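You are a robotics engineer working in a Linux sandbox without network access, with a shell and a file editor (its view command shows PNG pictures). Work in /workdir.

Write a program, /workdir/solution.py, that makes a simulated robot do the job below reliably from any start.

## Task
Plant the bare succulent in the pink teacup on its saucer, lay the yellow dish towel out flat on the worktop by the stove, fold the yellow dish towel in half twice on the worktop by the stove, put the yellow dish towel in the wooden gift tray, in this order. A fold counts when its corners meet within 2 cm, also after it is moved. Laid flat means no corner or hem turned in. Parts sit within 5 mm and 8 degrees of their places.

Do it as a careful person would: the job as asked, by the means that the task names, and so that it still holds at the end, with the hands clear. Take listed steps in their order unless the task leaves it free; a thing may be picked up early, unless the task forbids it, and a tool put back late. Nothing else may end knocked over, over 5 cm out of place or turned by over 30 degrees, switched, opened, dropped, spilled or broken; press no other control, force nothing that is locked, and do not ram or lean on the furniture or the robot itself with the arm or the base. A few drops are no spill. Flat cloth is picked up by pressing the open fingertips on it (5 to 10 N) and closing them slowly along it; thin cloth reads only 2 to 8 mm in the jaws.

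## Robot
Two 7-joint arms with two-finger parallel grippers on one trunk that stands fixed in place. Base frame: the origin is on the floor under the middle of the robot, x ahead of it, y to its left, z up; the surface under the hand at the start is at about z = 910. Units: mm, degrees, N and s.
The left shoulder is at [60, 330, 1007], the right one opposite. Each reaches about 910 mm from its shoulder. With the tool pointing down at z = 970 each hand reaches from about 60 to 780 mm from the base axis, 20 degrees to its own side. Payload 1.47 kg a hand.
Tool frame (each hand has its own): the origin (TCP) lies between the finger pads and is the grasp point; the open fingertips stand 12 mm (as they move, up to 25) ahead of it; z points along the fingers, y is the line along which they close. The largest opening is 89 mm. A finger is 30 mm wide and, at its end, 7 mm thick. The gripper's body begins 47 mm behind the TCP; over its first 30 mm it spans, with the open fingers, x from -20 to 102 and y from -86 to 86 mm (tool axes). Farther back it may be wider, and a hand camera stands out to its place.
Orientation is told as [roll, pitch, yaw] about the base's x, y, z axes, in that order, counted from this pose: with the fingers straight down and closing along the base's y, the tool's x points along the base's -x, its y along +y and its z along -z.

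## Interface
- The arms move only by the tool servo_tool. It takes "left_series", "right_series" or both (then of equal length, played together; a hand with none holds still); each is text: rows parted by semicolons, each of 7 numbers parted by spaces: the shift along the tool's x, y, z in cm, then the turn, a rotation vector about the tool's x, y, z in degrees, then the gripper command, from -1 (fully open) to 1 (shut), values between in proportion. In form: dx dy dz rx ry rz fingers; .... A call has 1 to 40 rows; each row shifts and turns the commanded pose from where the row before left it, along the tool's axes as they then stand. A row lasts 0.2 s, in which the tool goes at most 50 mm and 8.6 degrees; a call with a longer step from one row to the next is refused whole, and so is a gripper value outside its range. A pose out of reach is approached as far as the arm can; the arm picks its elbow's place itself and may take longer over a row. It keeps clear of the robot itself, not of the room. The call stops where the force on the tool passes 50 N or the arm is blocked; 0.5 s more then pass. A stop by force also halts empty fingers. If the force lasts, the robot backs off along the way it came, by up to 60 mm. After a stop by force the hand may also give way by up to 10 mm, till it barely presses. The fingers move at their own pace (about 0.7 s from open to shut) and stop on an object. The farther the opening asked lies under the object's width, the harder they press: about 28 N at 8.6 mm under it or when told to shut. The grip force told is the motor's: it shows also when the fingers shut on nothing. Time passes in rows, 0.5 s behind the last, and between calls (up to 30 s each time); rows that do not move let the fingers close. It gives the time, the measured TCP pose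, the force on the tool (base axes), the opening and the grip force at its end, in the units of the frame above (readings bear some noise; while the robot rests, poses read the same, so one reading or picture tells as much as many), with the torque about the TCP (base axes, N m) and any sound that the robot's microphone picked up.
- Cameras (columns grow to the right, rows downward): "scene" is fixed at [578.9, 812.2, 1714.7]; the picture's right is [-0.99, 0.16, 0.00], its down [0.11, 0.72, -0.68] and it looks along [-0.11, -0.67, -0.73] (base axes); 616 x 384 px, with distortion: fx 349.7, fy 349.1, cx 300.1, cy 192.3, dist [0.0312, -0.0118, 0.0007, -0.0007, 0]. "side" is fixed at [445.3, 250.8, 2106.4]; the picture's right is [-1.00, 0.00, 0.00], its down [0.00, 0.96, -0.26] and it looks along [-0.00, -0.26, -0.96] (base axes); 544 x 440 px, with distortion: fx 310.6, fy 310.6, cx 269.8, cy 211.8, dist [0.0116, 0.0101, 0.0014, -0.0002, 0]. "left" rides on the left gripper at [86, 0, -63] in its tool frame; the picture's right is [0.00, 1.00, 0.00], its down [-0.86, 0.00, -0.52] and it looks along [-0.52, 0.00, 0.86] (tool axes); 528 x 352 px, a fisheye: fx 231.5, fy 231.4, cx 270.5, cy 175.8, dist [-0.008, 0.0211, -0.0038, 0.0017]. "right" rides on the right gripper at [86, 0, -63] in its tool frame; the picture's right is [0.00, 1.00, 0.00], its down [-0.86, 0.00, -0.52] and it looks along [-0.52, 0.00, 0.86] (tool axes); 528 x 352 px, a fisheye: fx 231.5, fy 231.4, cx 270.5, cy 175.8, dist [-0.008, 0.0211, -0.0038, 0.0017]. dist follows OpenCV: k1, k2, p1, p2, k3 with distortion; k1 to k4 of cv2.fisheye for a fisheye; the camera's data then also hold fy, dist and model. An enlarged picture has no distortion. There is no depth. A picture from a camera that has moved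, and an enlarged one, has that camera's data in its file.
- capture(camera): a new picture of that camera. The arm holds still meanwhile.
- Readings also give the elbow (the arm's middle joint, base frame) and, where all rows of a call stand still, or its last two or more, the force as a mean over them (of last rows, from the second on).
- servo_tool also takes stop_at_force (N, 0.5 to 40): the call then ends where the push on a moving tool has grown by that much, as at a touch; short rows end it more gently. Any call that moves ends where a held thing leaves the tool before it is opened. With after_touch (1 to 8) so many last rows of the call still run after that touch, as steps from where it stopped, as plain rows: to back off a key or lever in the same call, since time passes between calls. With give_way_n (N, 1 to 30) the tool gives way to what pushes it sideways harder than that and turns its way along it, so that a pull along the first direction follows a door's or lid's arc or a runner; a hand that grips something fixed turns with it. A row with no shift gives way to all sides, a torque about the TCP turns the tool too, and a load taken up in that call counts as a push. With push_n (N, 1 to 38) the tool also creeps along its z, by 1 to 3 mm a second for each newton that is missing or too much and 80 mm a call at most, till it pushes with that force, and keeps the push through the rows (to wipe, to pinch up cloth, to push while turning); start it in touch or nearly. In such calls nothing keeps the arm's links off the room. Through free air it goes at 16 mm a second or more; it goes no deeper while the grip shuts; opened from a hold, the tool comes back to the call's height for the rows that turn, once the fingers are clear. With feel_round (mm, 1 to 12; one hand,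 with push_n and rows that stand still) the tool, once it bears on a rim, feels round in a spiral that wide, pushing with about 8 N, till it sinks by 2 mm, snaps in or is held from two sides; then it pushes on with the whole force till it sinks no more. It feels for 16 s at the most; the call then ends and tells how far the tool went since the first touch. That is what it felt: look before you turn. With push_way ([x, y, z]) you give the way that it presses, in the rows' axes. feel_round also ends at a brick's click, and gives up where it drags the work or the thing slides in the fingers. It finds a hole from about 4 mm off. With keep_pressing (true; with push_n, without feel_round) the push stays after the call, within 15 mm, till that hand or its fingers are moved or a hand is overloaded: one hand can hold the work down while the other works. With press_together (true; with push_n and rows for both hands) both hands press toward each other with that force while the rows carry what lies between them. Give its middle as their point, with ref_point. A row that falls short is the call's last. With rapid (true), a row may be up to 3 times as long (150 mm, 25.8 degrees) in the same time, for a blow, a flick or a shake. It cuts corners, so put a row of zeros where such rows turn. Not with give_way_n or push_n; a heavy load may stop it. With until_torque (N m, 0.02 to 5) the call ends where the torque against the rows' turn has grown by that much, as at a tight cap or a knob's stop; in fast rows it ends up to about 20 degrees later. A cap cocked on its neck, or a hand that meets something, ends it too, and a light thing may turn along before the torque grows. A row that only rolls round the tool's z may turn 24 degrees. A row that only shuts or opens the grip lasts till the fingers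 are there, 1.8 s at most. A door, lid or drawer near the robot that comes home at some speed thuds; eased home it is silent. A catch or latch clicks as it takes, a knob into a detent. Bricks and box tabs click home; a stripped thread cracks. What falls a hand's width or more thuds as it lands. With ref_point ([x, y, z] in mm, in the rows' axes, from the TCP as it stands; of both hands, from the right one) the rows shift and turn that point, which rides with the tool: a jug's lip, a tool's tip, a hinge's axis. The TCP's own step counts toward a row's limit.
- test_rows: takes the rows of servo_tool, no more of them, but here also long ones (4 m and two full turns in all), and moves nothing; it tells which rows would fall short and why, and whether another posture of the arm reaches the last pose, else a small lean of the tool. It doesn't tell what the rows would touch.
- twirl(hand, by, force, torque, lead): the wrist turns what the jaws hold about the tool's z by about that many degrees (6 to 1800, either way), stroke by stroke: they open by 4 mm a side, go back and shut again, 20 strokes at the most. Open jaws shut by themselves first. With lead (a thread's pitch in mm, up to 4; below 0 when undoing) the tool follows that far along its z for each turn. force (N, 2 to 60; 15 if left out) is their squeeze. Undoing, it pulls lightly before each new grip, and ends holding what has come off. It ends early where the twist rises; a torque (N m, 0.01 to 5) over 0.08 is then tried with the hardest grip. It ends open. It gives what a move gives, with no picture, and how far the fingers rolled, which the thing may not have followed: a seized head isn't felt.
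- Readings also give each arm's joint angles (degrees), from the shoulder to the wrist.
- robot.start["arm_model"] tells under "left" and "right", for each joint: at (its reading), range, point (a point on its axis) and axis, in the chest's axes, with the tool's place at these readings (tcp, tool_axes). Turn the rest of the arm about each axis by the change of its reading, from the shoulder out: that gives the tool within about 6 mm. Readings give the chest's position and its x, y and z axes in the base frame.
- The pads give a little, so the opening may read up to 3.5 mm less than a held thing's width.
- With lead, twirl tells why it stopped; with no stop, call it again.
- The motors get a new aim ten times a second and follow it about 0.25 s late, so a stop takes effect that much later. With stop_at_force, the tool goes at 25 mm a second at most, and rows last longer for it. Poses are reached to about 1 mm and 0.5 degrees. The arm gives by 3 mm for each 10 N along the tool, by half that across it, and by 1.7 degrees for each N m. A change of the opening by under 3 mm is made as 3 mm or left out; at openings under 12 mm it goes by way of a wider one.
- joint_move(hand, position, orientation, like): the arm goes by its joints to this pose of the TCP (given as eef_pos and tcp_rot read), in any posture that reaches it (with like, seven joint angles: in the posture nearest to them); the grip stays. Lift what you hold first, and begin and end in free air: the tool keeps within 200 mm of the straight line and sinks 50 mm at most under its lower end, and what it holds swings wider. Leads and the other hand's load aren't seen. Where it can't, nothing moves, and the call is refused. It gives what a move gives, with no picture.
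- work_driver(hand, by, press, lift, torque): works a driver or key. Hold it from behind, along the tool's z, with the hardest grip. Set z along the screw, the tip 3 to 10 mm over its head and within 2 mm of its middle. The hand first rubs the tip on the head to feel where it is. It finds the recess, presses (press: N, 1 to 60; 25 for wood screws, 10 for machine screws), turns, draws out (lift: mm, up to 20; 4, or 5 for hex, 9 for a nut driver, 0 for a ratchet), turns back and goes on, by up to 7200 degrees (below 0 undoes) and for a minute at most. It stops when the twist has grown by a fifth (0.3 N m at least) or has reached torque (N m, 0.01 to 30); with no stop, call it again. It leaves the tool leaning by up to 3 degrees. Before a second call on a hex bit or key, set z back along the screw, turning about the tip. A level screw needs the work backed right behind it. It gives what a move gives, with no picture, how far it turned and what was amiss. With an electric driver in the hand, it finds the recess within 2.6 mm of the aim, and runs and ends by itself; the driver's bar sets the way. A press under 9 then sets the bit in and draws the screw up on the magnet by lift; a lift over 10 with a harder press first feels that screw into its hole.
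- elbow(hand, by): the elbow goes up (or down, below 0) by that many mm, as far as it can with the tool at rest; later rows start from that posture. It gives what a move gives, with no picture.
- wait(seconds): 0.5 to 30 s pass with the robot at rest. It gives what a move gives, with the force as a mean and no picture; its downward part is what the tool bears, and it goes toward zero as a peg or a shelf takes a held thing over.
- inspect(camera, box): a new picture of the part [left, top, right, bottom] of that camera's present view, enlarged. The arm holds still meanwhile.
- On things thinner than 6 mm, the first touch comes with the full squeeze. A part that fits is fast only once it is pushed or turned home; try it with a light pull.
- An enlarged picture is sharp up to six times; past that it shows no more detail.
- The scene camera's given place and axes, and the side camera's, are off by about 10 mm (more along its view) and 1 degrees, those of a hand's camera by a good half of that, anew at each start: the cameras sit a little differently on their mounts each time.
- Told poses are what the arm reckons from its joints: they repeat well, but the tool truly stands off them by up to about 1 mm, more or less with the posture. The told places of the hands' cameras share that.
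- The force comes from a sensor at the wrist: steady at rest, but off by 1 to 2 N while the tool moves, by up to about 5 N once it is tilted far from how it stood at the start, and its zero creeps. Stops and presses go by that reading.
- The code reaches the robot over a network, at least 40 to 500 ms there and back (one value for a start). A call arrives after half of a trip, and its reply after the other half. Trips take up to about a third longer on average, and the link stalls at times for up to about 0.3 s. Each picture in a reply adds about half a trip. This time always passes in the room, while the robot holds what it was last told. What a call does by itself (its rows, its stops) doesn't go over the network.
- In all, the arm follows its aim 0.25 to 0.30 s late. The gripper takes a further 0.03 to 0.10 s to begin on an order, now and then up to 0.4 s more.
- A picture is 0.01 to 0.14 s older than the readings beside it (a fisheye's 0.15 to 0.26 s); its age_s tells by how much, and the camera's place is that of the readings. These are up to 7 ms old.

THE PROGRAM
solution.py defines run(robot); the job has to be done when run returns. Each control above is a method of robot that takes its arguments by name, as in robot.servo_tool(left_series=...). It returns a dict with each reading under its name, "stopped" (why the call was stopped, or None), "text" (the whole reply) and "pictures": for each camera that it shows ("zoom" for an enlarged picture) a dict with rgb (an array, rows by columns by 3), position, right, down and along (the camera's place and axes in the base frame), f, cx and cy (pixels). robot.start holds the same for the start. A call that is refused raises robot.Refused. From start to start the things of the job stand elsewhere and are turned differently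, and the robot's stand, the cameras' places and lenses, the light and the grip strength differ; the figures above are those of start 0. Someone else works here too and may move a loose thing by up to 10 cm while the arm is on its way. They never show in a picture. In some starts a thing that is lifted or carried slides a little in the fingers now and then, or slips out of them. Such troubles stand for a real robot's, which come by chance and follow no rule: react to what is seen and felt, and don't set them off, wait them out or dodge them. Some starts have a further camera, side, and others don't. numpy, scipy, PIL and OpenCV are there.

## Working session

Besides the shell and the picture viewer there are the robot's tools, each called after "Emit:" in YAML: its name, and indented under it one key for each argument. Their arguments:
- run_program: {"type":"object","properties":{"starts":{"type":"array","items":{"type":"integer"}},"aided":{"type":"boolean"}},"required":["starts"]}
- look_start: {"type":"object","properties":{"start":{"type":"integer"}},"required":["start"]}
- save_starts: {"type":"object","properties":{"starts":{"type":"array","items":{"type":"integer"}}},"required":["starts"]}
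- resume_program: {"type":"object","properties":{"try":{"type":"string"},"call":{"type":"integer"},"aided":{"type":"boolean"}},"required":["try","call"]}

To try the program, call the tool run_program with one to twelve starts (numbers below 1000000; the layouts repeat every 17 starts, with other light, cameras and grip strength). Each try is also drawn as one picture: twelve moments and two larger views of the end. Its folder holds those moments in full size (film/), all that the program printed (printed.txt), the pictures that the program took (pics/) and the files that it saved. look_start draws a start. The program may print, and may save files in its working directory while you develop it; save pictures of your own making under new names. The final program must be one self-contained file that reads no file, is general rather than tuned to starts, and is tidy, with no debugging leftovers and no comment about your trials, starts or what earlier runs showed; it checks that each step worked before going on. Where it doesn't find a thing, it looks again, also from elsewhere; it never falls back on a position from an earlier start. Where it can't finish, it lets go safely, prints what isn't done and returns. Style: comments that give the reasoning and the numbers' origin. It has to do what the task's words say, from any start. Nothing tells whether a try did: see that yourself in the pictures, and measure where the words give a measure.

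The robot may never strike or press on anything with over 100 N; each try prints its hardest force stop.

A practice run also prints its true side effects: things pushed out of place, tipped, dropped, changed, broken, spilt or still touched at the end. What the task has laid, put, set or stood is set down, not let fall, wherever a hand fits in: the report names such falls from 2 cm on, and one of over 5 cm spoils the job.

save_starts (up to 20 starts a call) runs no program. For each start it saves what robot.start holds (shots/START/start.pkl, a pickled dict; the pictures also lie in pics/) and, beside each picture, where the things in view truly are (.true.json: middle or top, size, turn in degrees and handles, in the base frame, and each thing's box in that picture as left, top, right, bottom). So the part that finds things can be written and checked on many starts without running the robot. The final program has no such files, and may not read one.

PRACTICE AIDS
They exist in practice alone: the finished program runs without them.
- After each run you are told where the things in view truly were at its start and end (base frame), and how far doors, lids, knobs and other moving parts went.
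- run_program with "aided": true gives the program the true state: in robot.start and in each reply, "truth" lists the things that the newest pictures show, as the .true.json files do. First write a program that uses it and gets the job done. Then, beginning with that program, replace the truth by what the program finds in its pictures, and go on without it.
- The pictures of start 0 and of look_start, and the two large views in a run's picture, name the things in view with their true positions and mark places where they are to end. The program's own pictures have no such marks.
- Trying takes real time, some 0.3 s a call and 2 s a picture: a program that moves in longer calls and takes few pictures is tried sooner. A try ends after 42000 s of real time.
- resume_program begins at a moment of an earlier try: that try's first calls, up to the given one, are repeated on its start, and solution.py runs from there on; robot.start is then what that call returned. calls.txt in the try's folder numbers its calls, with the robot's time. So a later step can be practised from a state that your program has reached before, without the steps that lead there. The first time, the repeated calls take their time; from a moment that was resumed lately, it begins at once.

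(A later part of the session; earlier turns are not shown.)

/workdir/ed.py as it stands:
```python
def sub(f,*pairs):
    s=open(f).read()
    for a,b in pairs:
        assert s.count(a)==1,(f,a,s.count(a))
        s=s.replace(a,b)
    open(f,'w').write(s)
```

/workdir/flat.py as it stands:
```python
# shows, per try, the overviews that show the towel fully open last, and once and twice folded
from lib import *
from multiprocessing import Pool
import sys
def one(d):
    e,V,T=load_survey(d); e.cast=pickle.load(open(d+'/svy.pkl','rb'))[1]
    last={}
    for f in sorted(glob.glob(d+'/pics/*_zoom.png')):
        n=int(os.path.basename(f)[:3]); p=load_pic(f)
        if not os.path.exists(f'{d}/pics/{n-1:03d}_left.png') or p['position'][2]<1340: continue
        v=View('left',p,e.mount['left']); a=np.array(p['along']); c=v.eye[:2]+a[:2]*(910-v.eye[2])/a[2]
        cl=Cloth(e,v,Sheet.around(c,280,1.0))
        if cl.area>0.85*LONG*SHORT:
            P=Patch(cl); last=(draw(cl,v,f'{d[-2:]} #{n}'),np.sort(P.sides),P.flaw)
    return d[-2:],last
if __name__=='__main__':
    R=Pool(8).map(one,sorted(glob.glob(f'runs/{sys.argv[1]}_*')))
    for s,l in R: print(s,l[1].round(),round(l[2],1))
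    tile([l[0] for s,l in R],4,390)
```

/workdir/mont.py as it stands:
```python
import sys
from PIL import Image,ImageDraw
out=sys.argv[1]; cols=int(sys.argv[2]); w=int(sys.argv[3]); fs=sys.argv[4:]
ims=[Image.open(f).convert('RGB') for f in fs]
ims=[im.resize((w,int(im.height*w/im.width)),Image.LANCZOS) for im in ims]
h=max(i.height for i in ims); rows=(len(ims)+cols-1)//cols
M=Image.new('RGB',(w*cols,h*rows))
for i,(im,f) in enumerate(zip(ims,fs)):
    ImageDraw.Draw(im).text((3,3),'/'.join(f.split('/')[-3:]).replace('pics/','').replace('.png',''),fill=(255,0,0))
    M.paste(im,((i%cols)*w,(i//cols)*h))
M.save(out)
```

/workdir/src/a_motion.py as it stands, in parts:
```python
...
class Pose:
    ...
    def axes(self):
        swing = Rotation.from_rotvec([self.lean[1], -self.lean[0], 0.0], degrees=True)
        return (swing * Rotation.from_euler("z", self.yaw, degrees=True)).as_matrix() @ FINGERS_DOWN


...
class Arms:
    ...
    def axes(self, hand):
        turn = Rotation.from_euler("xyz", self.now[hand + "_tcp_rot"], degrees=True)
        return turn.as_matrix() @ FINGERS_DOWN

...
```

View /workdir/v/m.png

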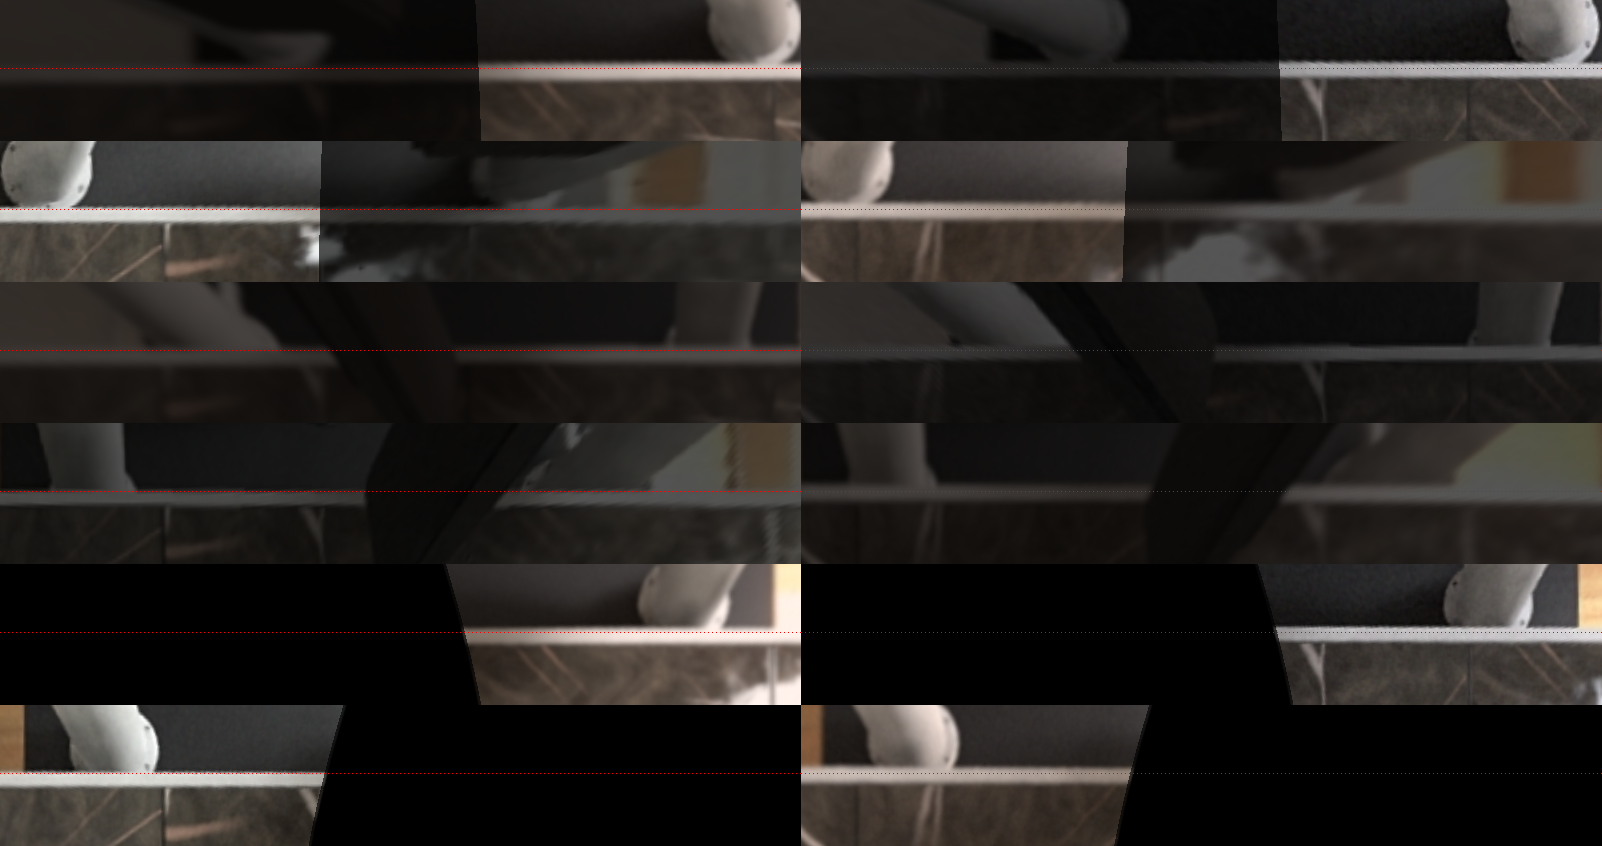

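```bash
cd /workdir && python3 - <<'E'
from ed import sub
sub('flat.py',("a=np.array(p['along']);","a=v.axes@np.r_[(np.array(v.rgb.shape[1::-1])/2-v.middle)/v.focal,1];"),("cl.area>0.85","cl.area>0.9"))
E
python3 flat.py 057 2>&1 | grep -v -i "warn\|nanmed"
```

```text
34 [315. 323. 459. 462.] 8.3
35 [318. 321. 458. 459.] 5.8
36 [318. 323. 459. 460.] 6.4
37 [318. 320. 458. 461.] 6.4
38 [316. 316. 450. 458.] 9.0
39 [316. 318. 459. 460.] 7.3
40 [311. 323. 448. 456.] 10.5
41 [317. 321. 460. 461.] 7.4
42 [317. 318. 459. 461.] 6.3
43 [314. 322. 459. 459.] 10.2
44 [317. 322. 459. 461.] 7.4
45 [315. 322. 458. 459.] 8.0
```

View /workdir/v/m.png

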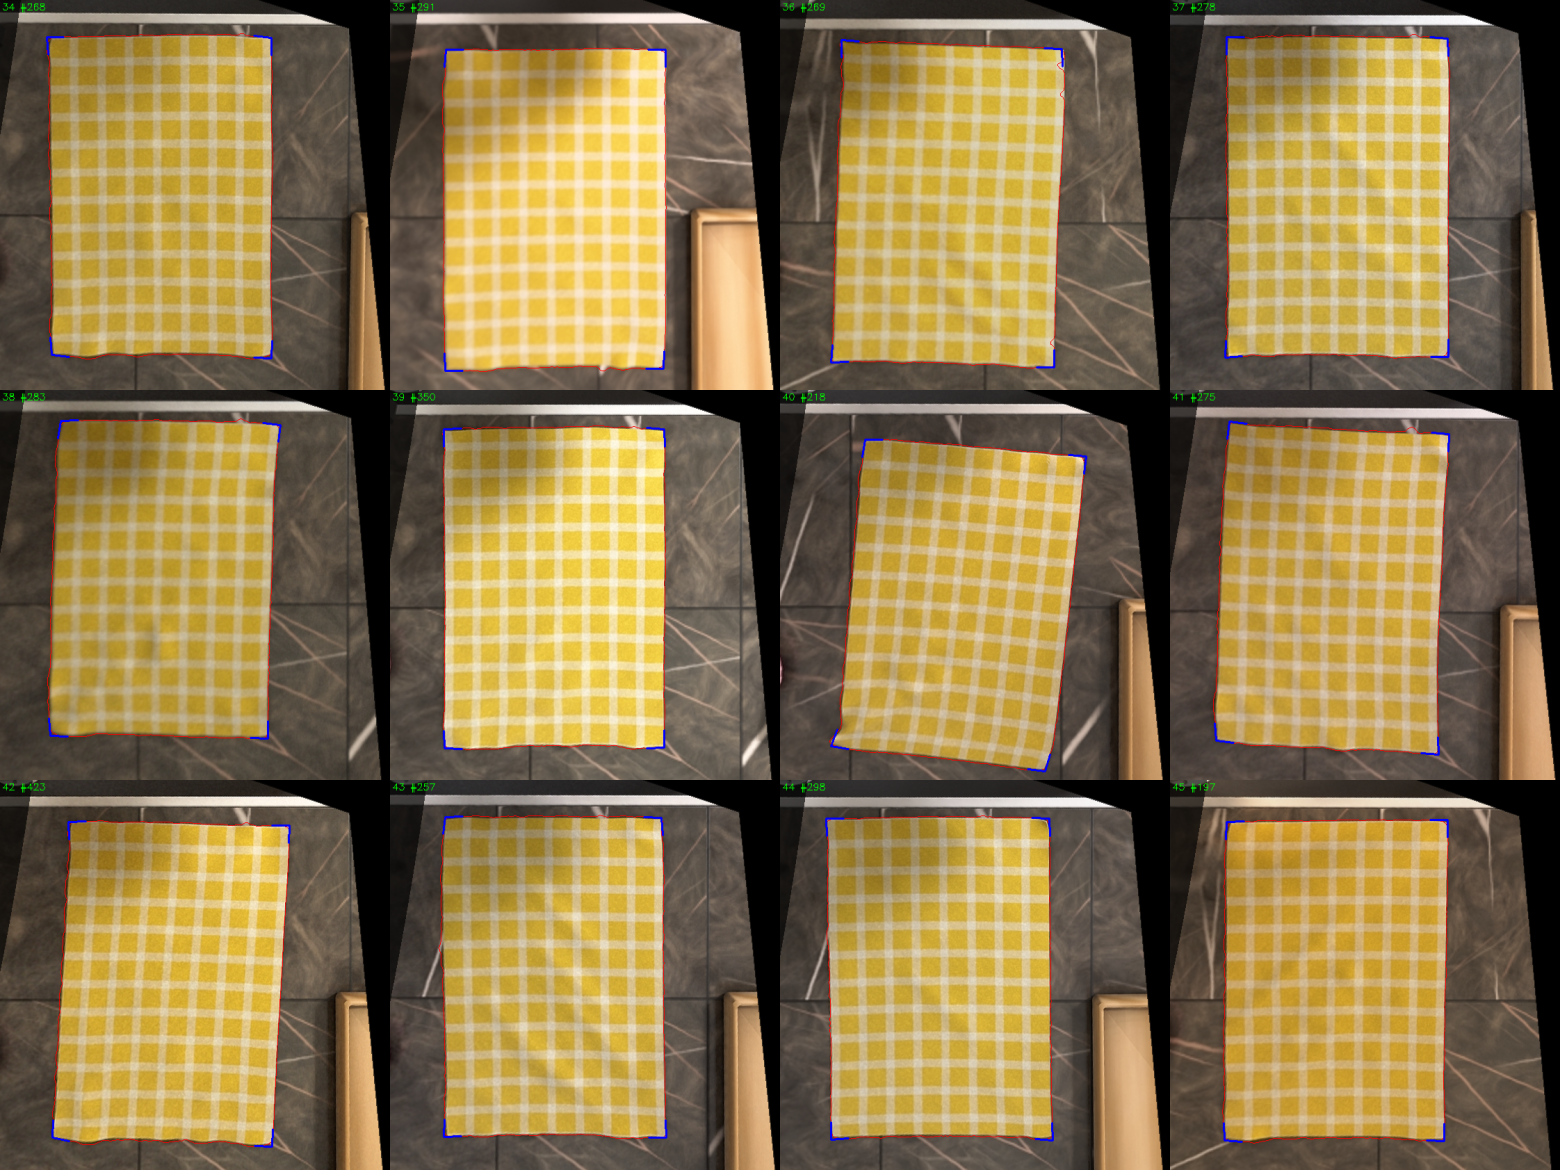

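Emit:
run_program:
  starts: [46,47,48,49,50,51,52,53,54,55,56,57]

```text
start 46: the program ran to its end; ended at 521 s after 296 calls; force stops 0; side effects: none; picture: runs/060_start46/film.png
truly, at the start (base frame, mm): small pink saucer middle [567.0, -317.0, 919.0], turned -161.0 degrees; pink teacup middle [581.0, -180.0, 936.0], turned 122.0 degrees; bare succulent middle [705.0, -343.0, 945.0], turned -153.0 degrees; yellow dish towel middle [564.0, -43.0, 930.0], its own corners [[512.0, 102.0, 913.0], [591.0, 41.0, 911.0], [551.0, -136.0, 911.0], [444.0, -108.0, 912.0]], 25% lying open; worktop by the stove top [510.0, 0.0, 910.0], turned -90.0 degrees; tray top [577.0, 433.0, 917.0], turned -92.0 degrees; green trellis dome middle [308.0, -550.0, 948.0], turned -90.0 degrees; sweet pea seedling middle [257.0, -670.0, 951.0], turned -90.0 degrees; old red saucepan middle [402.0, -675.0, 962.0], turned -90.0 degrees; sweet pea seedling middle [257.0, -742.0, 951.0], turned -90.0 degrees; sweet pea seedling middle [257.0, -814.0, 951.0], turned -90.0 degrees; beaded cane middle [462.0, -895.0, 1060.0], turned -90.0 degrees; blue trellis hoop middle [526.0, -550.0, 918.0], turned -90.0 degrees; beaded cane middle [462.0, -945.0, 1060.0], turned -90.0 degrees; yellow ball finial middle [252.0, -882.0, 929.0], turned -90.0 degrees; beaded cane middle [462.0, -995.0, 1060.0], turned -90.0 degrees
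truly, at the end (base frame, mm): small pink saucer middle [567.0, -317.0, 919.0], turned -161.0 degrees; pink teacup middle [566.0, -307.0, 941.0], turned 108.0 degrees; bare succulent middle [567.0, -317.0, 962.0], turned -151.0 degrees; yellow dish towel middle [580.0, 435.0, 920.0], its own corners [[472.0, 361.0, 921.0], [467.0, 367.0, 920.0], [467.0, 366.0, 918.0], [473.0, 365.0, 923.0]], 27% lying open; worktop by the stove top [510.0, 0.0, 910.0], turned -90.0 degrees; tray top [580.0, 434.0, 917.0], turned -92.0 degrees; green trellis dome middle [308.0, -550.0, 948.0], turned -90.0 degrees; sweet pea seedling middle [257.0, -670.0, 951.0], turned -90.0 degrees; blue trellis hoop middle [526.0, -550.0, 918.0], turned -90.0 degrees; wooden gift tray middle [580.0, 434.0, 930.0], turned -92.0 degrees; old red saucepan middle [402.0, -675.0, 962.0], turned -90.0 degrees
The job is done.

start 47: the program ran to its end; ended at 518 s after 291 calls; force stops 0; side effects: none; picture: runs/060_start47/film.png
truly, at the start (base frame, mm): small pink saucer middle [445.0, -308.0, 919.0], turned 28.0 degrees; pink teacup middle [651.0, -232.0, 936.0], turned -117.0 degrees; bare succulent middle [714.0, -408.0, 945.0], turned 171.0 degrees; yellow dish towel middle [602.0, -50.0, 932.0], its own corners [[566.0, 96.0, 932.0], [646.0, 34.0, 911.0], [612.0, -161.0, 911.0], [607.0, -49.0, 967.0]], 21% lying open; worktop by the stove top [510.0, -100.0, 910.0], turned -90.0 degrees; tray top [602.0, 372.0, 917.0], turned -85.0 degrees; green trellis dome middle [308.0, -650.0, 948.0], turned -90.0 degrees; sweet pea seedling middle [257.0, -770.0, 951.0], turned -90.0 degrees; sweet pea seedling middle [257.0, -842.0, 951.0], turned -90.0 degrees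; old red saucepan middle [402.0, -775.0, 962.0], turned -90.0 degrees; blue trellis hoop middle [526.0, -650.0, 918.0], turned -90.0 degrees; sweet pea seedling middle [257.0, -914.0, 951.0], turned -90.0 degrees; beaded cane middle [462.0, -995.0, 1060.0], turned -90.0 degrees; wooden gift tray middle [602.0, 372.0, 930.0], turned -85.0 degrees; yellow ball finial middle [252.0, -982.0, 929.0], turned -90.0 degrees
truly, at the end (base frame, mm): small pink saucer middle [445.0, -308.0, 919.0], turned 28.0 degrees; pink teacup middle [439.0, -316.0, 941.0], turned -123.0 degrees; bare succulent middle [444.0, -310.0, 962.0], turned -180.0 degrees; yellow dish towel middle [602.0, 366.0, 920.0], its own corners [[500.0, 279.0, 923.0], [499.0, 287.0, 921.0], [497.0, 285.0, 919.0], [498.0, 289.0, 923.0]], 26% lying open; worktop by the stove top [510.0, -100.0, 910.0], turned -90.0 degrees; tray top [599.0, 373.0, 917.0], turned -86.0 degrees; green trellis dome middle [308.0, -650.0, 948.0], turned -90.0 degrees; wooden gift tray middle [599.0, 373.0, 930.0], turned -86.0 degrees
truly, parts that move: cooker oven dial turns from 0 (shut) to 260 (open) degrees: 0 at the start, 0 to 0 on the way, 0 at the end
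The job is done.

start 48: the program ran to its end; ended at 857 s after 417 calls; force stops 0; side effects: none; picture: runs/060_start48/film.png
truly, at the start (base frame, mm): small pink saucer middle [530.0, -300.0, 919.0], turned -102.0 degrees; pink teacup middle [710.0, -205.0, 936.0], turned 29.0 degrees; bare succulent middle [694.0, -392.0, 945.0], turned -165.0 degrees; yellow dish towel middle [658.0, 31.0, 936.0], its own corners [[548.0, 137.0, 911.0], [660.0, 102.0, 911.0], [727.0, -74.0, 911.0], [605.0, 76.0, 954.0]], 19% lying open; worktop by the stove top [510.0, 0.0, 910.0], turned -90.0 degrees; tray top [566.0, 410.0, 917.0], turned -92.0 degrees; wooden gift tray middle [566.0, 410.0, 930.0], turned -92.0 degrees
truly, at the end (base frame, mm): small pink saucer middle [530.0, -300.0, 919.0], turned -102.0 degrees; pink teacup middle [539.0, -298.0, 941.0], turned 22.0 degrees; bare succulent middle [530.0, -302.0, 962.0], turned -157.0 degrees; yellow dish towel middle [565.0, 406.0, 920.0], its own corners [[450.0, 337.0, 919.0], [451.0, 339.0, 922.0], [449.0, 345.0, 923.0], [451.0, 345.0, 918.0]], 27% lying open; worktop by the stove top [510.0, 0.0, 910.0], turned -90.0 degrees; tray top [563.0, 411.0, 917.0], turned -93.0 degrees; green trellis dome middle [308.0, -550.0, 948.0], turned -90.0 degrees; sweet pea seedling middle [257.0, -670.0, 951.0], turned -90.0 degrees; wooden gift tray middle [563.0, 411.0, 930.0], turned -93.0 degrees; blue trellis hoop middle [526.0, -550.0, 918.0], turned -90.0 degrees; old red saucepan middle [402.0, -675.0, 962.0], turned -90.0 degrees
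The job is done.

start 49: the program ran to its end; ended at 735 s after 416 calls; force stops 0; side effects: none; picture: runs/060_start49/film.png
truly, at the start (base frame, mm): small pink saucer middle [485.0, -186.0, 919.0], turned -130.0 degrees; pink teacup middle [701.0, -228.0, 936.0], turned -105.0 degrees; bare succulent middle [704.0, -326.0, 945.0], turned 126.0 degrees; yellow dish towel middle [654.0, -12.0, 933.0], its own corners [[543.0, 88.0, 917.0], [650.0, 83.0, 927.0], [745.0, -106.0, 911.0], [625.0, 52.0, 961.0]], 21% lying open; worktop by the stove top [510.0, 0.0, 910.0], turned -90.0 degrees; tray top [616.0, 467.0, 917.0], turned -94.0 degrees; green trellis dome middle [308.0, -550.0, 948.0], turned -90.0 degrees; sweet pea seedling middle [257.0, -670.0, 951.0], turned -90.0 degrees; old red saucepan middle [402.0, -675.0, 962.0], turned -90.0 degrees; sweet pea seedling middle [257.0, -742.0, 951.0], turned -90.0 degrees; beaded cane middle [462.0, -895.0, 1060.0], turned -90.0 degrees; sweet pea seedling middle [257.0, -814.0, 951.0], turned -90.0 degrees; blue trellis hoop middle [526.0, -550.0, 918.0], turned -90.0 degrees; beaded cane middle [462.0, -945.0, 1060.0], turned -90.0 degrees; yellow ball finial middle [252.0, -882.0, 929.0], turned -90.0 degrees; beaded cane middle [462.0, -995.0, 1060.0], turned -90.0 degrees
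truly, at the end (base frame, mm): small pink saucer middle [563.0, -289.0, 919.0], turned -144.0 degrees; pink teacup middle [560.0, -296.0, 941.0], turned -109.0 degrees; bare succulent middle [563.0, -289.0, 962.0], turned 130.0 degrees; yellow dish towel middle [615.0, 464.0, 921.0], its own corners [[506.0, 391.0, 925.0], [504.0, 396.0, 919.0], [505.0, 394.0, 918.0], [504.0, 402.0, 924.0]], 27% lying open; worktop by the stove top [510.0, 0.0, 910.0], turned -90.0 degrees; tray top [615.0, 467.0, 917.0], turned -94.0 degrees; green trellis dome middle [308.0, -550.0, 948.0], turned -90.0 degrees; sweet pea seedling middle [257.0, -670.0, 951.0], turned -90.0 degrees; blue trellis hoop middle [526.0, -550.0, 918.0], turned -90.0 degrees; sweet pea seedling middle [257.0, -742.0, 951.0], turned -90.0 degrees; old red saucepan middle [402.0, -675.0, 962.0], turned -90.0 degrees; wooden gift tray middle [615.0, 467.0, 930.0], turned -94.0 degrees
Trying again: the teacup has been moved
Trying again: stopped in row 2 (right hand): the force on the tool changed by as much as was asked; the commanded pose now lies on the row's line, as far along as the tool got
Trying again: stopped in row 2 (right hand): the force on the tool changed by as much as was asked; the commanded pose now lies on the row's line, as far along as the tool got
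Trying again: stopped in row 2 (right hand): the force on the tool changed by as much as was asked; the commanded pose now lies on the row's line, as far along as the tool got
Trying again: stopped in row 2 (right hand): the force on the tool changed by as much as was asked; the commanded pose now lies on the row's line, as far along as the tool got
Trying again: stopped in row 2 (right hand): the force on the tool changed by as much as was asked; the commanded pose now lies on the row's line, as far along as the tool got
The job is done.

start 50: the program ran to its end; ended at 823 s after 411 calls; force stops 0; side effects: none; picture: runs/060_start50/film.png
truly, at the start (base frame, mm): small pink saucer middle [427.0, -133.0, 919.0], turned 146.0 degrees; pink teacup middle [688.0, -170.0, 936.0], turned -91.0 degrees; bare succulent middle [637.0, -277.0, 945.0], turned -174.0 degrees; yellow dish towel middle [699.0, 71.0, 936.0], its own corners [[565.0, 125.0, 931.0], [665.0, 151.0, 926.0], [776.0, -11.0, 911.0], [623.0, 106.0, 959.0]], 18% lying open; worktop by the stove top [510.0, 50.0, 910.0], turned -90.0 degrees; tray top [542.0, 518.0, 917.0], turned -92.0 degrees; old red saucepan middle [402.0, -625.0, 962.0], turned -90.0 degrees; green trellis dome middle [308.0, -500.0, 948.0], turned -90.0 degrees; sweet pea seedling middle [257.0, -620.0, 951.0], turned -90.0 degrees; sweet pea seedling middle [257.0, -692.0, 951.0], turned -90.0 degrees; beaded cane middle [462.0, -845.0, 1060.0], turned -90.0 degrees; sweet pea seedling middle [257.0, -764.0, 951.0], turned -90.0 degrees; blue trellis hoop middle [526.0, -500.0, 918.0], turned -90.0 degrees; beaded cane middle [462.0, -895.0, 1060.0], turned -90.0 degrees; yellow ball finial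 middle [252.0, -832.0, 929.0], turned -90.0 degrees; beaded cane middle [462.0, -945.0, 1060.0], turned -90.0 degrees
truly, at the end (base frame, mm): small pink saucer middle [541.0, -285.0, 919.0], turned 126.0 degrees; pink teacup middle [540.0, -295.0, 941.0], turned -103.0 degrees; bare succulent middle [542.0, -288.0, 962.0], turned -173.0 degrees; yellow dish towel middle [539.0, 509.0, 921.0], its own corners [[430.0, 434.0, 923.0], [433.0, 438.0, 918.0], [434.0, 432.0, 920.0], [430.0, 431.0, 921.0]], 26% lying open; worktop by the stove top [510.0, 50.0, 910.0], turned -90.0 degrees; tray top [536.0, 516.0, 917.0], turned -91.0 degrees; green trellis dome middle [308.0, -500.0, 948.0], turned -90.0 degrees; sweet pea seedling middle [257.0, -620.0, 951.0], turned -90.0 degrees; blue trellis hoop middle [526.0, -500.0, 918.0], turned -90.0 degrees; sweet pea seedling middle [257.0, -692.0, 951.0], turned -90.0 degrees; wooden gift tray middle [536.0, 516.0, 930.0], turned -91.0 degrees; old red saucepan middle [402.0, -625.0, 962.0], turned -90.0 degrees
The job is done.

start 51: the program ran to its end; ended at 870 s after 416 calls; force stops 0; side effects: none; picture: runs/060_start51/film.png
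truly, at the start (base frame, mm): small pink saucer middle [423.0, -155.0, 919.0], turned -49.0 degrees; pink teacup middle [636.0, -259.0, 936.0], turned -49.0 degrees; bare succulent middle [704.0, -349.0, 945.0], turned -71.0 degrees; yellow dish towel middle [620.0, 68.0, 939.0], its own corners [[582.0, 206.0, 922.0], [647.0, 153.0, 911.0], [676.0, -35.0, 911.0], [571.0, 126.0, 948.0]], 17% lying open; worktop by the stove top [510.0, 0.0, 910.0], turned -90.0 degrees; tray top [572.0, 393.0, 917.0], turned -112.0 degrees; green trellis dome middle [308.0, -550.0, 948.0], turned -90.0 degrees; sweet pea seedling middle [257.0, -670.0, 951.0], turned -90.0 degrees; old red saucepan middle [402.0, -675.0, 962.0], turned -90.0 degrees; sweet pea seedling middle [257.0, -742.0, 951.0], turned -90.0 degrees; sweet pea seedling middle [257.0, -814.0, 951.0], turned -90.0 degrees; beaded cane middle [462.0, -895.0, 1060.0], turned -90.0 degrees; blue trellis hoop middle [526.0, -550.0, 918.0], turned -90.0 degrees; beaded cane middle [462.0, -945.0, 1060.0], turned -90.0 degrees; yellow ball finial middle [252.0, -882.0, 929.0], turned -90.0 degrees; beaded cane middle [462.0, -995.0, 1060.0], turned -90.0 degrees
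truly, at the end (base frame, mm): small pink saucer middle [562.0, -352.0, 919.0], turned -77.0 degrees; pink teacup middle [567.0, -359.0, 941.0], turned -59.0 degrees; bare succulent middle [561.0, -352.0, 962.0], turned -73.0 degrees; yellow dish towel middle [572.0, 396.0, 921.0], its own corners [[443.0, 369.0, 923.0], [445.0, 372.0, 918.0], [442.0, 368.0, 920.0], [442.0, 366.0, 921.0]], 27% lying open; worktop by the stove top [510.0, 0.0, 910.0], turned -90.0 degrees; tray top [577.0, 394.0, 917.0], turned -111.0 degrees; green trellis dome middle [308.0, -550.0, 948.0], turned -90.0 degrees; sweet pea seedling middle [257.0, -670.0, 951.0], turned -90.0 degrees; blue trellis hoop middle [526.0, -550.0, 918.0], turned -90.0 degrees; wooden gift tray middle [577.0, 394.0, 930.0], turned -111.0 degrees; sweet pea seedling middle [257.0, -742.0, 951.0], turned -90.0 degrees; old red saucepan middle [402.0, -675.0, 962.0], turned -90.0 degrees
truly, parts that move: middle back unit cupboard door turns from 0 (shut) to 94 (open) degrees: 0 at the start, 0 to 0 on the way, 0 at the end
The job is done.

start 52: the program ran to its end; ended at 545 s after 301 calls; force stops 0; side effects: none; picture: runs/060_start52/film.png
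truly, at the start (base frame, mm): small pink saucer middle [522.0, -450.0, 919.0], turned 119.0 degrees; pink teacup middle [690.0, -453.0, 936.0], turned -128.0 degrees; bare succulent middle [730.0, -616.0, 945.0], turned 131.0 degrees; yellow dish towel middle [606.0, -141.0, 936.0], its own corners [[568.0, 1.0, 926.0], [646.0, -67.0, 914.0], [600.0, -250.0, 912.0], [579.0, -76.0, 953.0]], 19% lying open; worktop by the stove top [510.0, -200.0, 910.0], turned -90.0 degrees; tray top [636.0, 195.0, 917.0], turned -94.0 degrees
truly, at the end (base frame, mm): small pink saucer middle [523.0, -451.0, 919.0], turned 119.0 degrees; pink teacup middle [517.0, -459.0, 941.0], turned -132.0 degrees; bare succulent middle [525.0, -452.0, 962.0], turned 141.0 degrees; yellow dish towel middle [633.0, 200.0, 921.0], its own corners [[524.0, 126.0, 925.0], [526.0, 135.0, 918.0], [525.0, 124.0, 920.0], [526.0, 121.0, 921.0]], 28% lying open; worktop by the stove top [510.0, -200.0, 910.0], turned -90.0 degrees; tray top [628.0, 196.0, 917.0], turned -92.0 degrees; cooker oven dial middle [180.0, 547.0, 833.0], turned to 0.0 degrees (shut 0.0, open 260.0); green trellis dome middle [308.0, -750.0, 948.0], turned -90.0 degrees
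truly, parts that move: cooker oven dial turns from 0 (shut) to 260 (open) degrees: 0 at the start, 0 to 0 on the way, 0 at the end
Trying again: the towel's tip did not come up on the worktop
The job is done.

start 53: the program ran to its end; ended at 632 s after 302 calls; force stops 0; side effects: none; picture: runs/060_start53/film.png
truly, at the start (base frame, mm): small pink saucer middle [418.0, -210.0, 919.0], turned -13.0 degrees; pink teacup middle [634.0, -30.0, 936.0], turned 103.0 degrees; bare succulent middle [731.0, -265.0, 945.0], turned 56.0 degrees; yellow dish towel middle [704.0, 117.0, 937.0], its own corners [[592.0, 218.0, 916.0], [687.0, 194.0, 911.0], [765.0, 19.0, 911.0], [649.0, 173.0, 952.0]], 19% lying open; worktop by the stove top [510.0, 100.0, 910.0], turned -90.0 degrees; tray top [492.0, 490.0, 917.0], turned -96.0 degrees; green trellis dome middle [308.0, -450.0, 948.0], turned -90.0 degrees; sweet pea seedling middle [257.0, -570.0, 951.0], turned -90.0 degrees; sweet pea seedling middle [257.0, -642.0, 951.0], turned -90.0 degrees; old red saucepan middle [402.0, -575.0, 962.0], turned -90.0 degrees; sweet pea seedling middle [257.0, -714.0, 951.0], turned -90.0 degrees; beaded cane middle [462.0, -795.0, 1060.0], turned -90.0 degrees; blue trellis hoop middle [526.0, -450.0, 918.0], turned -90.0 degrees; yellow ball finial middle [252.0, -782.0, 929.0], turned -90.0 degrees; beaded cane middle [462.0, -845.0, 1060.0], turned -90.0 degrees
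truly, at the end (base frame, mm): small pink saucer middle [561.0, -287.0, 919.0], turned -26.0 degrees; pink teacup middle [562.0, -278.0, 941.0], turned 86.0 degrees; bare succulent middle [560.0, -289.0, 962.0], turned 56.0 degrees; yellow dish towel middle [490.0, 493.0, 921.0], its own corners [[376.0, 423.0, 924.0], [375.0, 428.0, 919.0], [372.0, 431.0, 918.0], [382.0, 425.0, 925.0]], 27% lying open; worktop by the stove top [510.0, 100.0, 910.0], turned -90.0 degrees; tray top [494.0, 489.0, 917.0], turned -96.0 degrees; green trellis dome middle [308.0, -450.0, 948.0], turned -90.0 degrees; sweet pea seedling middle [257.0, -570.0, 951.0], turned -90.0 degrees; sweet pea seedling middle [257.0, -642.0, 951.0], turned -90.0 degrees; wooden gift tray middle [494.0, 489.0, 930.0], turned -96.0 degrees; old red saucepan middle [402.0, -575.0, 962.0], turned -90.0 degrees; blue trellis hoop middle [526.0, -450.0, 918.0], turned -90.0 degrees; sweet pea seedling middle [257.0, -714.0, 951.0], turned -90.0 degrees
The job is done.

start 54: the program ran to its end; ended at 758 s after 381 calls; force stops 0; side effects: none; picture: runs/060_start54/film.png
truly, at the start (base frame, mm): small pink saucer middle [609.0, -307.0, 919.0], turned -119.0 degrees; pink teacup middle [682.0, -174.0, 936.0], turned 177.0 degrees; bare succulent middle [657.0, -434.0, 945.0], turned 106.0 degrees; yellow dish towel middle [588.0, -21.0, 935.0], its own corners [[465.0, 30.0, 925.0], [568.0, 74.0, 912.0], [693.0, -127.0, 911.0], [529.0, 4.0, 932.0]], 20% lying open; worktop by the stove top [510.0, 0.0, 910.0], turned -90.0 degrees; tray top [496.0, 391.0, 917.0], turned -96.0 degrees; green trellis dome middle [308.0, -550.0, 948.0], turned -90.0 degrees; wooden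 gift tray middle [496.0, 391.0, 930.0], turned -96.0 degrees; blue trellis hoop middle [526.0, -550.0, 918.0], turned -90.0 degrees
truly, at the end (base frame, mm): small pink saucer middle [609.0, -307.0, 919.0], turned -119.0 degrees; pink teacup middle [601.0, -305.0, 941.0], turned 166.0 degrees; bare succulent middle [609.0, -309.0, 962.0], turned 119.0 degrees; yellow dish towel middle [498.0, 392.0, 920.0], its own corners [[381.0, 328.0, 920.0], [381.0, 330.0, 922.0], [380.0, 334.0, 923.0], [380.0, 334.0, 918.0]], 27% lying open; worktop by the stove top [510.0, 0.0, 910.0], turned -90.0 degrees; tray top [496.0, 394.0, 917.0], turned -96.0 degrees; green trellis dome middle [308.0, -550.0, 948.0], turned -90.0 degrees; wooden gift tray middle [496.0, 394.0, 930.0], turned -96.0 degrees; sweet pea seedling middle [257.0, -670.0, 951.0], turned -90.0 degrees; blue trellis hoop middle [526.0, -550.0, 918.0], turned -90.0 degrees; sweet pea seedling middle [257.0, -742.0, 951.0], turned -90.0 degrees; old red saucepan middle [402.0, -675.0, 962.0], turned -90.0 degrees
truly, parts that move: middle back unit cupboard door turns from 0 (shut) to 94 (open) degrees: 0 at the start, 0 to 0 on the way, 0 at the end
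The job is done.

start 55: the program ran to its end; ended at 804 s after 418 calls; force stops 0; side effects: none; picture: runs/060_start55/film.png
truly, at the start (base frame, mm): small pink saucer middle [536.0, -353.0, 919.0], turned -81.0 degrees; pink teacup middle [663.0, -267.0, 936.0], turned -63.0 degrees; bare succulent middle [684.0, -448.0, 945.0], turned -152.0 degrees; yellow dish towel middle [559.0, -6.0, 933.0], its own corners [[477.0, 102.0, 922.0], [572.0, 69.0, 923.0], [613.0, -117.0, 911.0], [497.0, 37.0, 946.0]], 19% lying open; worktop by the stove top [510.0, 0.0, 910.0], turned -90.0 degrees; tray top [535.0, 471.0, 917.0], turned -83.0 degrees; green trellis dome middle [308.0, -550.0, 948.0], turned -90.0 degrees; sweet pea seedling middle [257.0, -670.0, 951.0], turned -90.0 degrees; sweet pea seedling middle [257.0, -742.0, 951.0], turned -90.0 degrees; old red saucepan middle [402.0, -675.0, 962.0], turned -90.0 degrees; sweet pea seedling middle [257.0, -814.0, 951.0], turned -90.0 degrees; blue trellis hoop middle [526.0, -550.0, 918.0], turned -90.0 degrees; beaded cane middle [462.0, -895.0, 1060.0], turned -90.0 degrees
truly, at the end (base frame, mm): small pink saucer middle [536.0, -353.0, 919.0], turned -81.0 degrees; pink teacup middle [540.0, -360.0, 941.0], turned -72.0 degrees; bare succulent middle [538.0, -351.0, 962.0], turned -146.0 degrees; yellow dish towel middle [538.0, 467.0, 921.0], its own corners [[435.0, 380.0, 918.0], [441.0, 378.0, 923.0], [441.0, 382.0, 928.0], [432.0, 387.0, 918.0]], 27% lying open; worktop by the stove top [510.0, 0.0, 910.0], turned -90.0 degrees; tray top [533.0, 469.0, 917.0], turned -83.0 degrees; green trellis dome middle [308.0, -550.0, 948.0], turned -90.0 degrees; sweet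 pea seedling middle [257.0, -670.0, 951.0], turned -90.0 degrees; wooden gift tray middle [533.0, 469.0, 930.0], turned -83.0 degrees; blue trellis hoop middle [526.0, -550.0, 918.0], turned -90.0 degrees; sweet pea seedling middle [257.0, -742.0, 951.0], turned -90.0 degrees; old red saucepan middle [402.0, -675.0, 962.0], turned -90.0 degrees
truly, parts that move: middle back unit cupboard door turns from 0 (shut) to 94 (open) degrees: 0 at the start, 0 to 0 on the way, 0 at the end
Trying again: stopped in row 1 (right hand): the force on the tool changed by as much as was asked; the commanded pose now lies on the row's line, as far along as the tool got
The job is done.

start 56: the program ran to its end; ended at 1540 s after 793 calls; force stops 0; side effects: none; picture: runs/060_start56/film.png
truly, at the start (base frame, mm): small pink saucer middle [478.0, -195.0, 919.0], turned -143.0 degrees; pink teacup middle [673.0, -339.0, 936.0], turned -73.0 degrees; bare succulent middle [443.0, -350.0, 945.0], turned 53.0 degrees; yellow dish towel middle [697.0, 7.0, 936.0], its own corners [[591.0, 98.0, 918.0], [681.0, 80.0, 913.0], [789.0, -67.0, 911.0], [615.0, 38.0, 945.0]], 17% lying open; worktop by the stove top [510.0, 0.0, 910.0], turned -90.0 degrees; tray top [524.0, 472.0, 917.0], turned -102.0 degrees; green trellis dome middle [308.0, -550.0, 948.0], turned -90.0 degrees; sweet pea seedling middle [257.0, -670.0, 951.0], turned -90.0 degrees; sweet pea seedling middle [257.0, -742.0, 951.0], turned -90.0 degrees; old red saucepan middle [402.0, -675.0, 962.0], turned -90.0 degrees; sweet pea seedling middle [257.0, -814.0, 951.0], turned -90.0 degrees; blue trellis hoop middle [526.0, -550.0, 918.0], turned -90.0 degrees
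truly, at the end (base frame, mm): small pink saucer middle [559.0, -287.0, 919.0], turned -156.0 degrees; pink teacup middle [561.0, -295.0, 941.0], turned -69.0 degrees; bare succulent middle [558.0, -287.0, 962.0], turned 64.0 degrees; yellow dish towel middle [527.0, 475.0, 921.0], its own corners [[409.0, 417.0, 923.0], [405.0, 420.0, 923.0], [404.0, 427.0, 921.0], [412.0, 416.0, 927.0]], 27% lying open; worktop by the stove top [510.0, 0.0, 910.0], turned -90.0 degrees; tray top [524.0, 474.0, 917.0], turned -102.0 degrees; green trellis dome middle [308.0, -550.0, 948.0], turned -90.0 degrees; sweet pea seedling middle [257.0, -670.0, 951.0], turned -90.0 degrees; wooden gift tray middle [524.0, 474.0, 930.0], turned -102.0 degrees; blue trellis hoop middle [526.0, -550.0, 918.0], turned -90.0 degrees; sweet pea seedling middle [257.0, -742.0, 951.0], turned -90.0 degrees; old red saucepan middle [402.0, -675.0, 962.0], turned -90.0 degrees
Trying again: the succulent has been moved
Trying again: a layer of the towel slipped out
Trying again: the towel slipped out
The job is done.

start 57: the program ran to its end; ended at 793 s after 417 calls; force stops 0; side effects: none; picture: runs/060_start57/film.png
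truly, at the start (base frame, mm): small pink saucer middle [573.0, -280.0, 919.0], turned -95.0 degrees; pink teacup middle [707.0, -235.0, 936.0], turned 177.0 degrees; bare succulent middle [765.0, -419.0, 945.0], turned -141.0 degrees; yellow dish towel middle [598.0, -93.0, 933.0], its own corners [[492.0, 3.0, 922.0], [610.0, -12.0, 911.0], [667.0, -211.0, 911.0], [542.0, -77.0, 965.0]], 23% lying open; worktop by the stove top [510.0, -100.0, 910.0], turned -90.0 degrees; tray top [552.0, 306.0, 917.0], turned -117.0 degrees; green trellis dome middle [308.0, -650.0, 948.0], turned -90.0 degrees; sweet pea seedling middle [257.0, -770.0, 951.0], turned -90.0 degrees; wooden gift tray middle [552.0, 306.0, 930.0], turned -117.0 degrees; sweet pea seedling middle [257.0, -842.0, 951.0], turned -90.0 degrees; old red saucepan middle [402.0, -775.0, 962.0], turned -90.0 degrees
truly, at the end (base frame, mm): small pink saucer middle [573.0, -280.0, 919.0], turned -95.0 degrees; pink teacup middle [563.0, -279.0, 941.0], turned 175.0 degrees; bare succulent middle [573.0, -279.0, 962.0], turned -128.0 degrees; yellow dish towel middle [550.0, 305.0, 921.0], its own corners [[420.0, 290.0, 923.0], [421.0, 291.0, 918.0], [418.0, 289.0, 920.0], [418.0, 286.0, 921.0]], 27% lying open; worktop by the stove top [510.0, -100.0, 910.0], turned -90.0 degrees; tray top [552.0, 306.0, 917.0], turned -118.0 degrees; green trellis dome middle [308.0, -650.0, 948.0], turned -90.0 degrees; wooden gift tray middle [552.0, 306.0, 930.0], turned -118.0 degrees
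truly, parts that move: cooker oven dial turns from 0 (shut) to 260 (open) degrees: 0 at the start, 0 to 0 on the way, 0 at the end
The job is done.
```

```bash
cd /workdir && mkdir -p bak/src060 && cp src/[a-j]_*.py bak/src060/ && cp solution.py bak/solution060.py && cmp solution.py runs/060_start49/solution.py; awk '$2>25 && $2<230' runs/060_start49/calls.txt | awk '{printf "%s:%s:%s ", $1,$2,substr($4,1,4)} END{print ""}'; r=runs/060_start49/pics; ls $r/*.png | sed 's/.*\///' | head -70 | tr '\n' ' '; python3 mont.py v/m.png 5 310 $(ls $r/0[2-9]*_right.png $r/1[0-3]*_right.png | head -30)
```

```text
13:26.3:serv 14:30.2:serv 15:30.4:capt 16:30.7:insp 17:33.3:serv 18:33.5:capt 19:34.7:serv 20:36.4:serv 21:38.9:serv 22:40.0:serv 23:42.7:serv 24:42.9:capt 25:43.1:insp 26:44.2:serv 27:44.4:capt 28:44.6:insp 29:47.0:serv 30:47.2:capt 31:47.5:insp 32:51.1:serv 33:51.3:capt 34:53.5:serv 35:56.6:serv 36:56.8:capt 37:57.1:insp 38:58.9:serv 39:59.1:capt 40:59.3:insp 41:63.4:serv 42:63.5:capt 43:64.6:serv 44:67.5:serv 45:70.0:serv 46:72.7:serv 47:74.9:join 48:75.8:serv 49:75.9:capt 50:76.2:insp 51:78.8:serv 52:79.0:capt 53:79.3:insp 54:83.2:serv 55:83.4:capt 56:84.5:serv 57:87.4:serv 58:89.9:serv 59:92.7:serv 60:92.9:capt 61:93.1:insp 62:95.8:serv 63:95.9:capt 64:96.2:insp 65:100.3:serv 66:100.5:capt 67:101.6:serv 68:104.6:serv 69:107.1:serv 70:109.7:serv 71:109.9:capt 72:110.2:insp 73:111.8:serv 74:112.0:capt 75:113.6:serv 76:113.8:capt 77:114.0:insp 78:115.7:serv 79:115.8:capt 80:117.5:serv 81:117.6:capt 82:117.9:insp 83:120.6:serv 84:120.8:capt 85:121.0:insp 86:124.4:serv 87:124.5:capt 88:126.4:serv 89:129.2:serv 90:131.7:serv 91:134.6:serv 92:135.5:serv 93:135.7:capt 94:135.9:insp 95:137.9:serv 96:138.1:capt 97:138.4:insp 98:141.1:serv 99:143.6:join 100:144.9:serv 101:145.1:capt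 102:146.2:serv 103:149.2:serv 104:151.7:serv 105:154.2:serv 106:154.4:capt 107:154.7:insp 108:156.5:serv 109:156.7:capt 110:156.9:insp 111:160.2:serv 112:160.4:capt 113:161.4:serv 114:164.2:serv 115:166.8:serv 116:169.5:serv 117:169.6:capt 118:171.0:serv 119:173.0:serv 120:175.7:serv 121:178.3:serv 122:178.5:capt 123:178.8:insp 124:179.8:serv 125:179.9:capt 126:180.2:insp 127:182.6:serv 128:182.8:capt 129:183.0:insp 130:184.7:serv 131:184.9:capt 132:186.1:serv 133:189.6:serv 134:191.1:serv 135:192.7:serv 136:193.8:serv 137:196.3:serv 138:196.5:capt 139:197.7:serv 140:201.3:serv 141:203.7:serv 142:204.9:serv 143:205.1:capt 144:205.3:insp 145:208.8:serv 146:212.1:serv 147:212.3:capt 148:214.6:serv 149:214.7:capt 150:218.7:serv 151:220.4:serv 152:223.3:serv 153:225.0:serv 154:228.9:serv 155:229.0:capt 
000_left.png 000_right.png 000_scene.png 000_side.png 004_left.png 005_right.png 009_left.png 010_right.png 014_left.png 015_right.png 019_right.png 020_zoom.png 023_right.png 030_right.png 031_zoom.png 034_right.png 035_zoom.png 037_right.png 038_zoom.png 041_right.png 045_right.png 046_zoom.png 048_right.png 049_zoom.png 052_right.png 061_right.png 062_zoom.png 064_right.png 065_zoom.png 068_right.png 074_right.png 075_zoom.png 078_right.png 079_zoom.png 081_right.png 088_right.png 089_zoom.png 091_right.png 094_right.png 095_zoom.png 097_right.png 099_right.png 100_zoom.png 103_right.png 104_zoom.png 106_right.png 113_right.png 114_zoom.png 117_right.png 118_zoom.png 122_right.png 129_right.png 130_zoom.png 132_right.png 133_zoom.png 135_right.png 141_right.png 147_right.png 148_zoom.png 150_right.png 151_zoom.png 154_right.png 155_zoom.png 157_right.png 165_right.png 171_right.png 172_zoom.png 175_left.png 178_left.png 185_left.png 
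```

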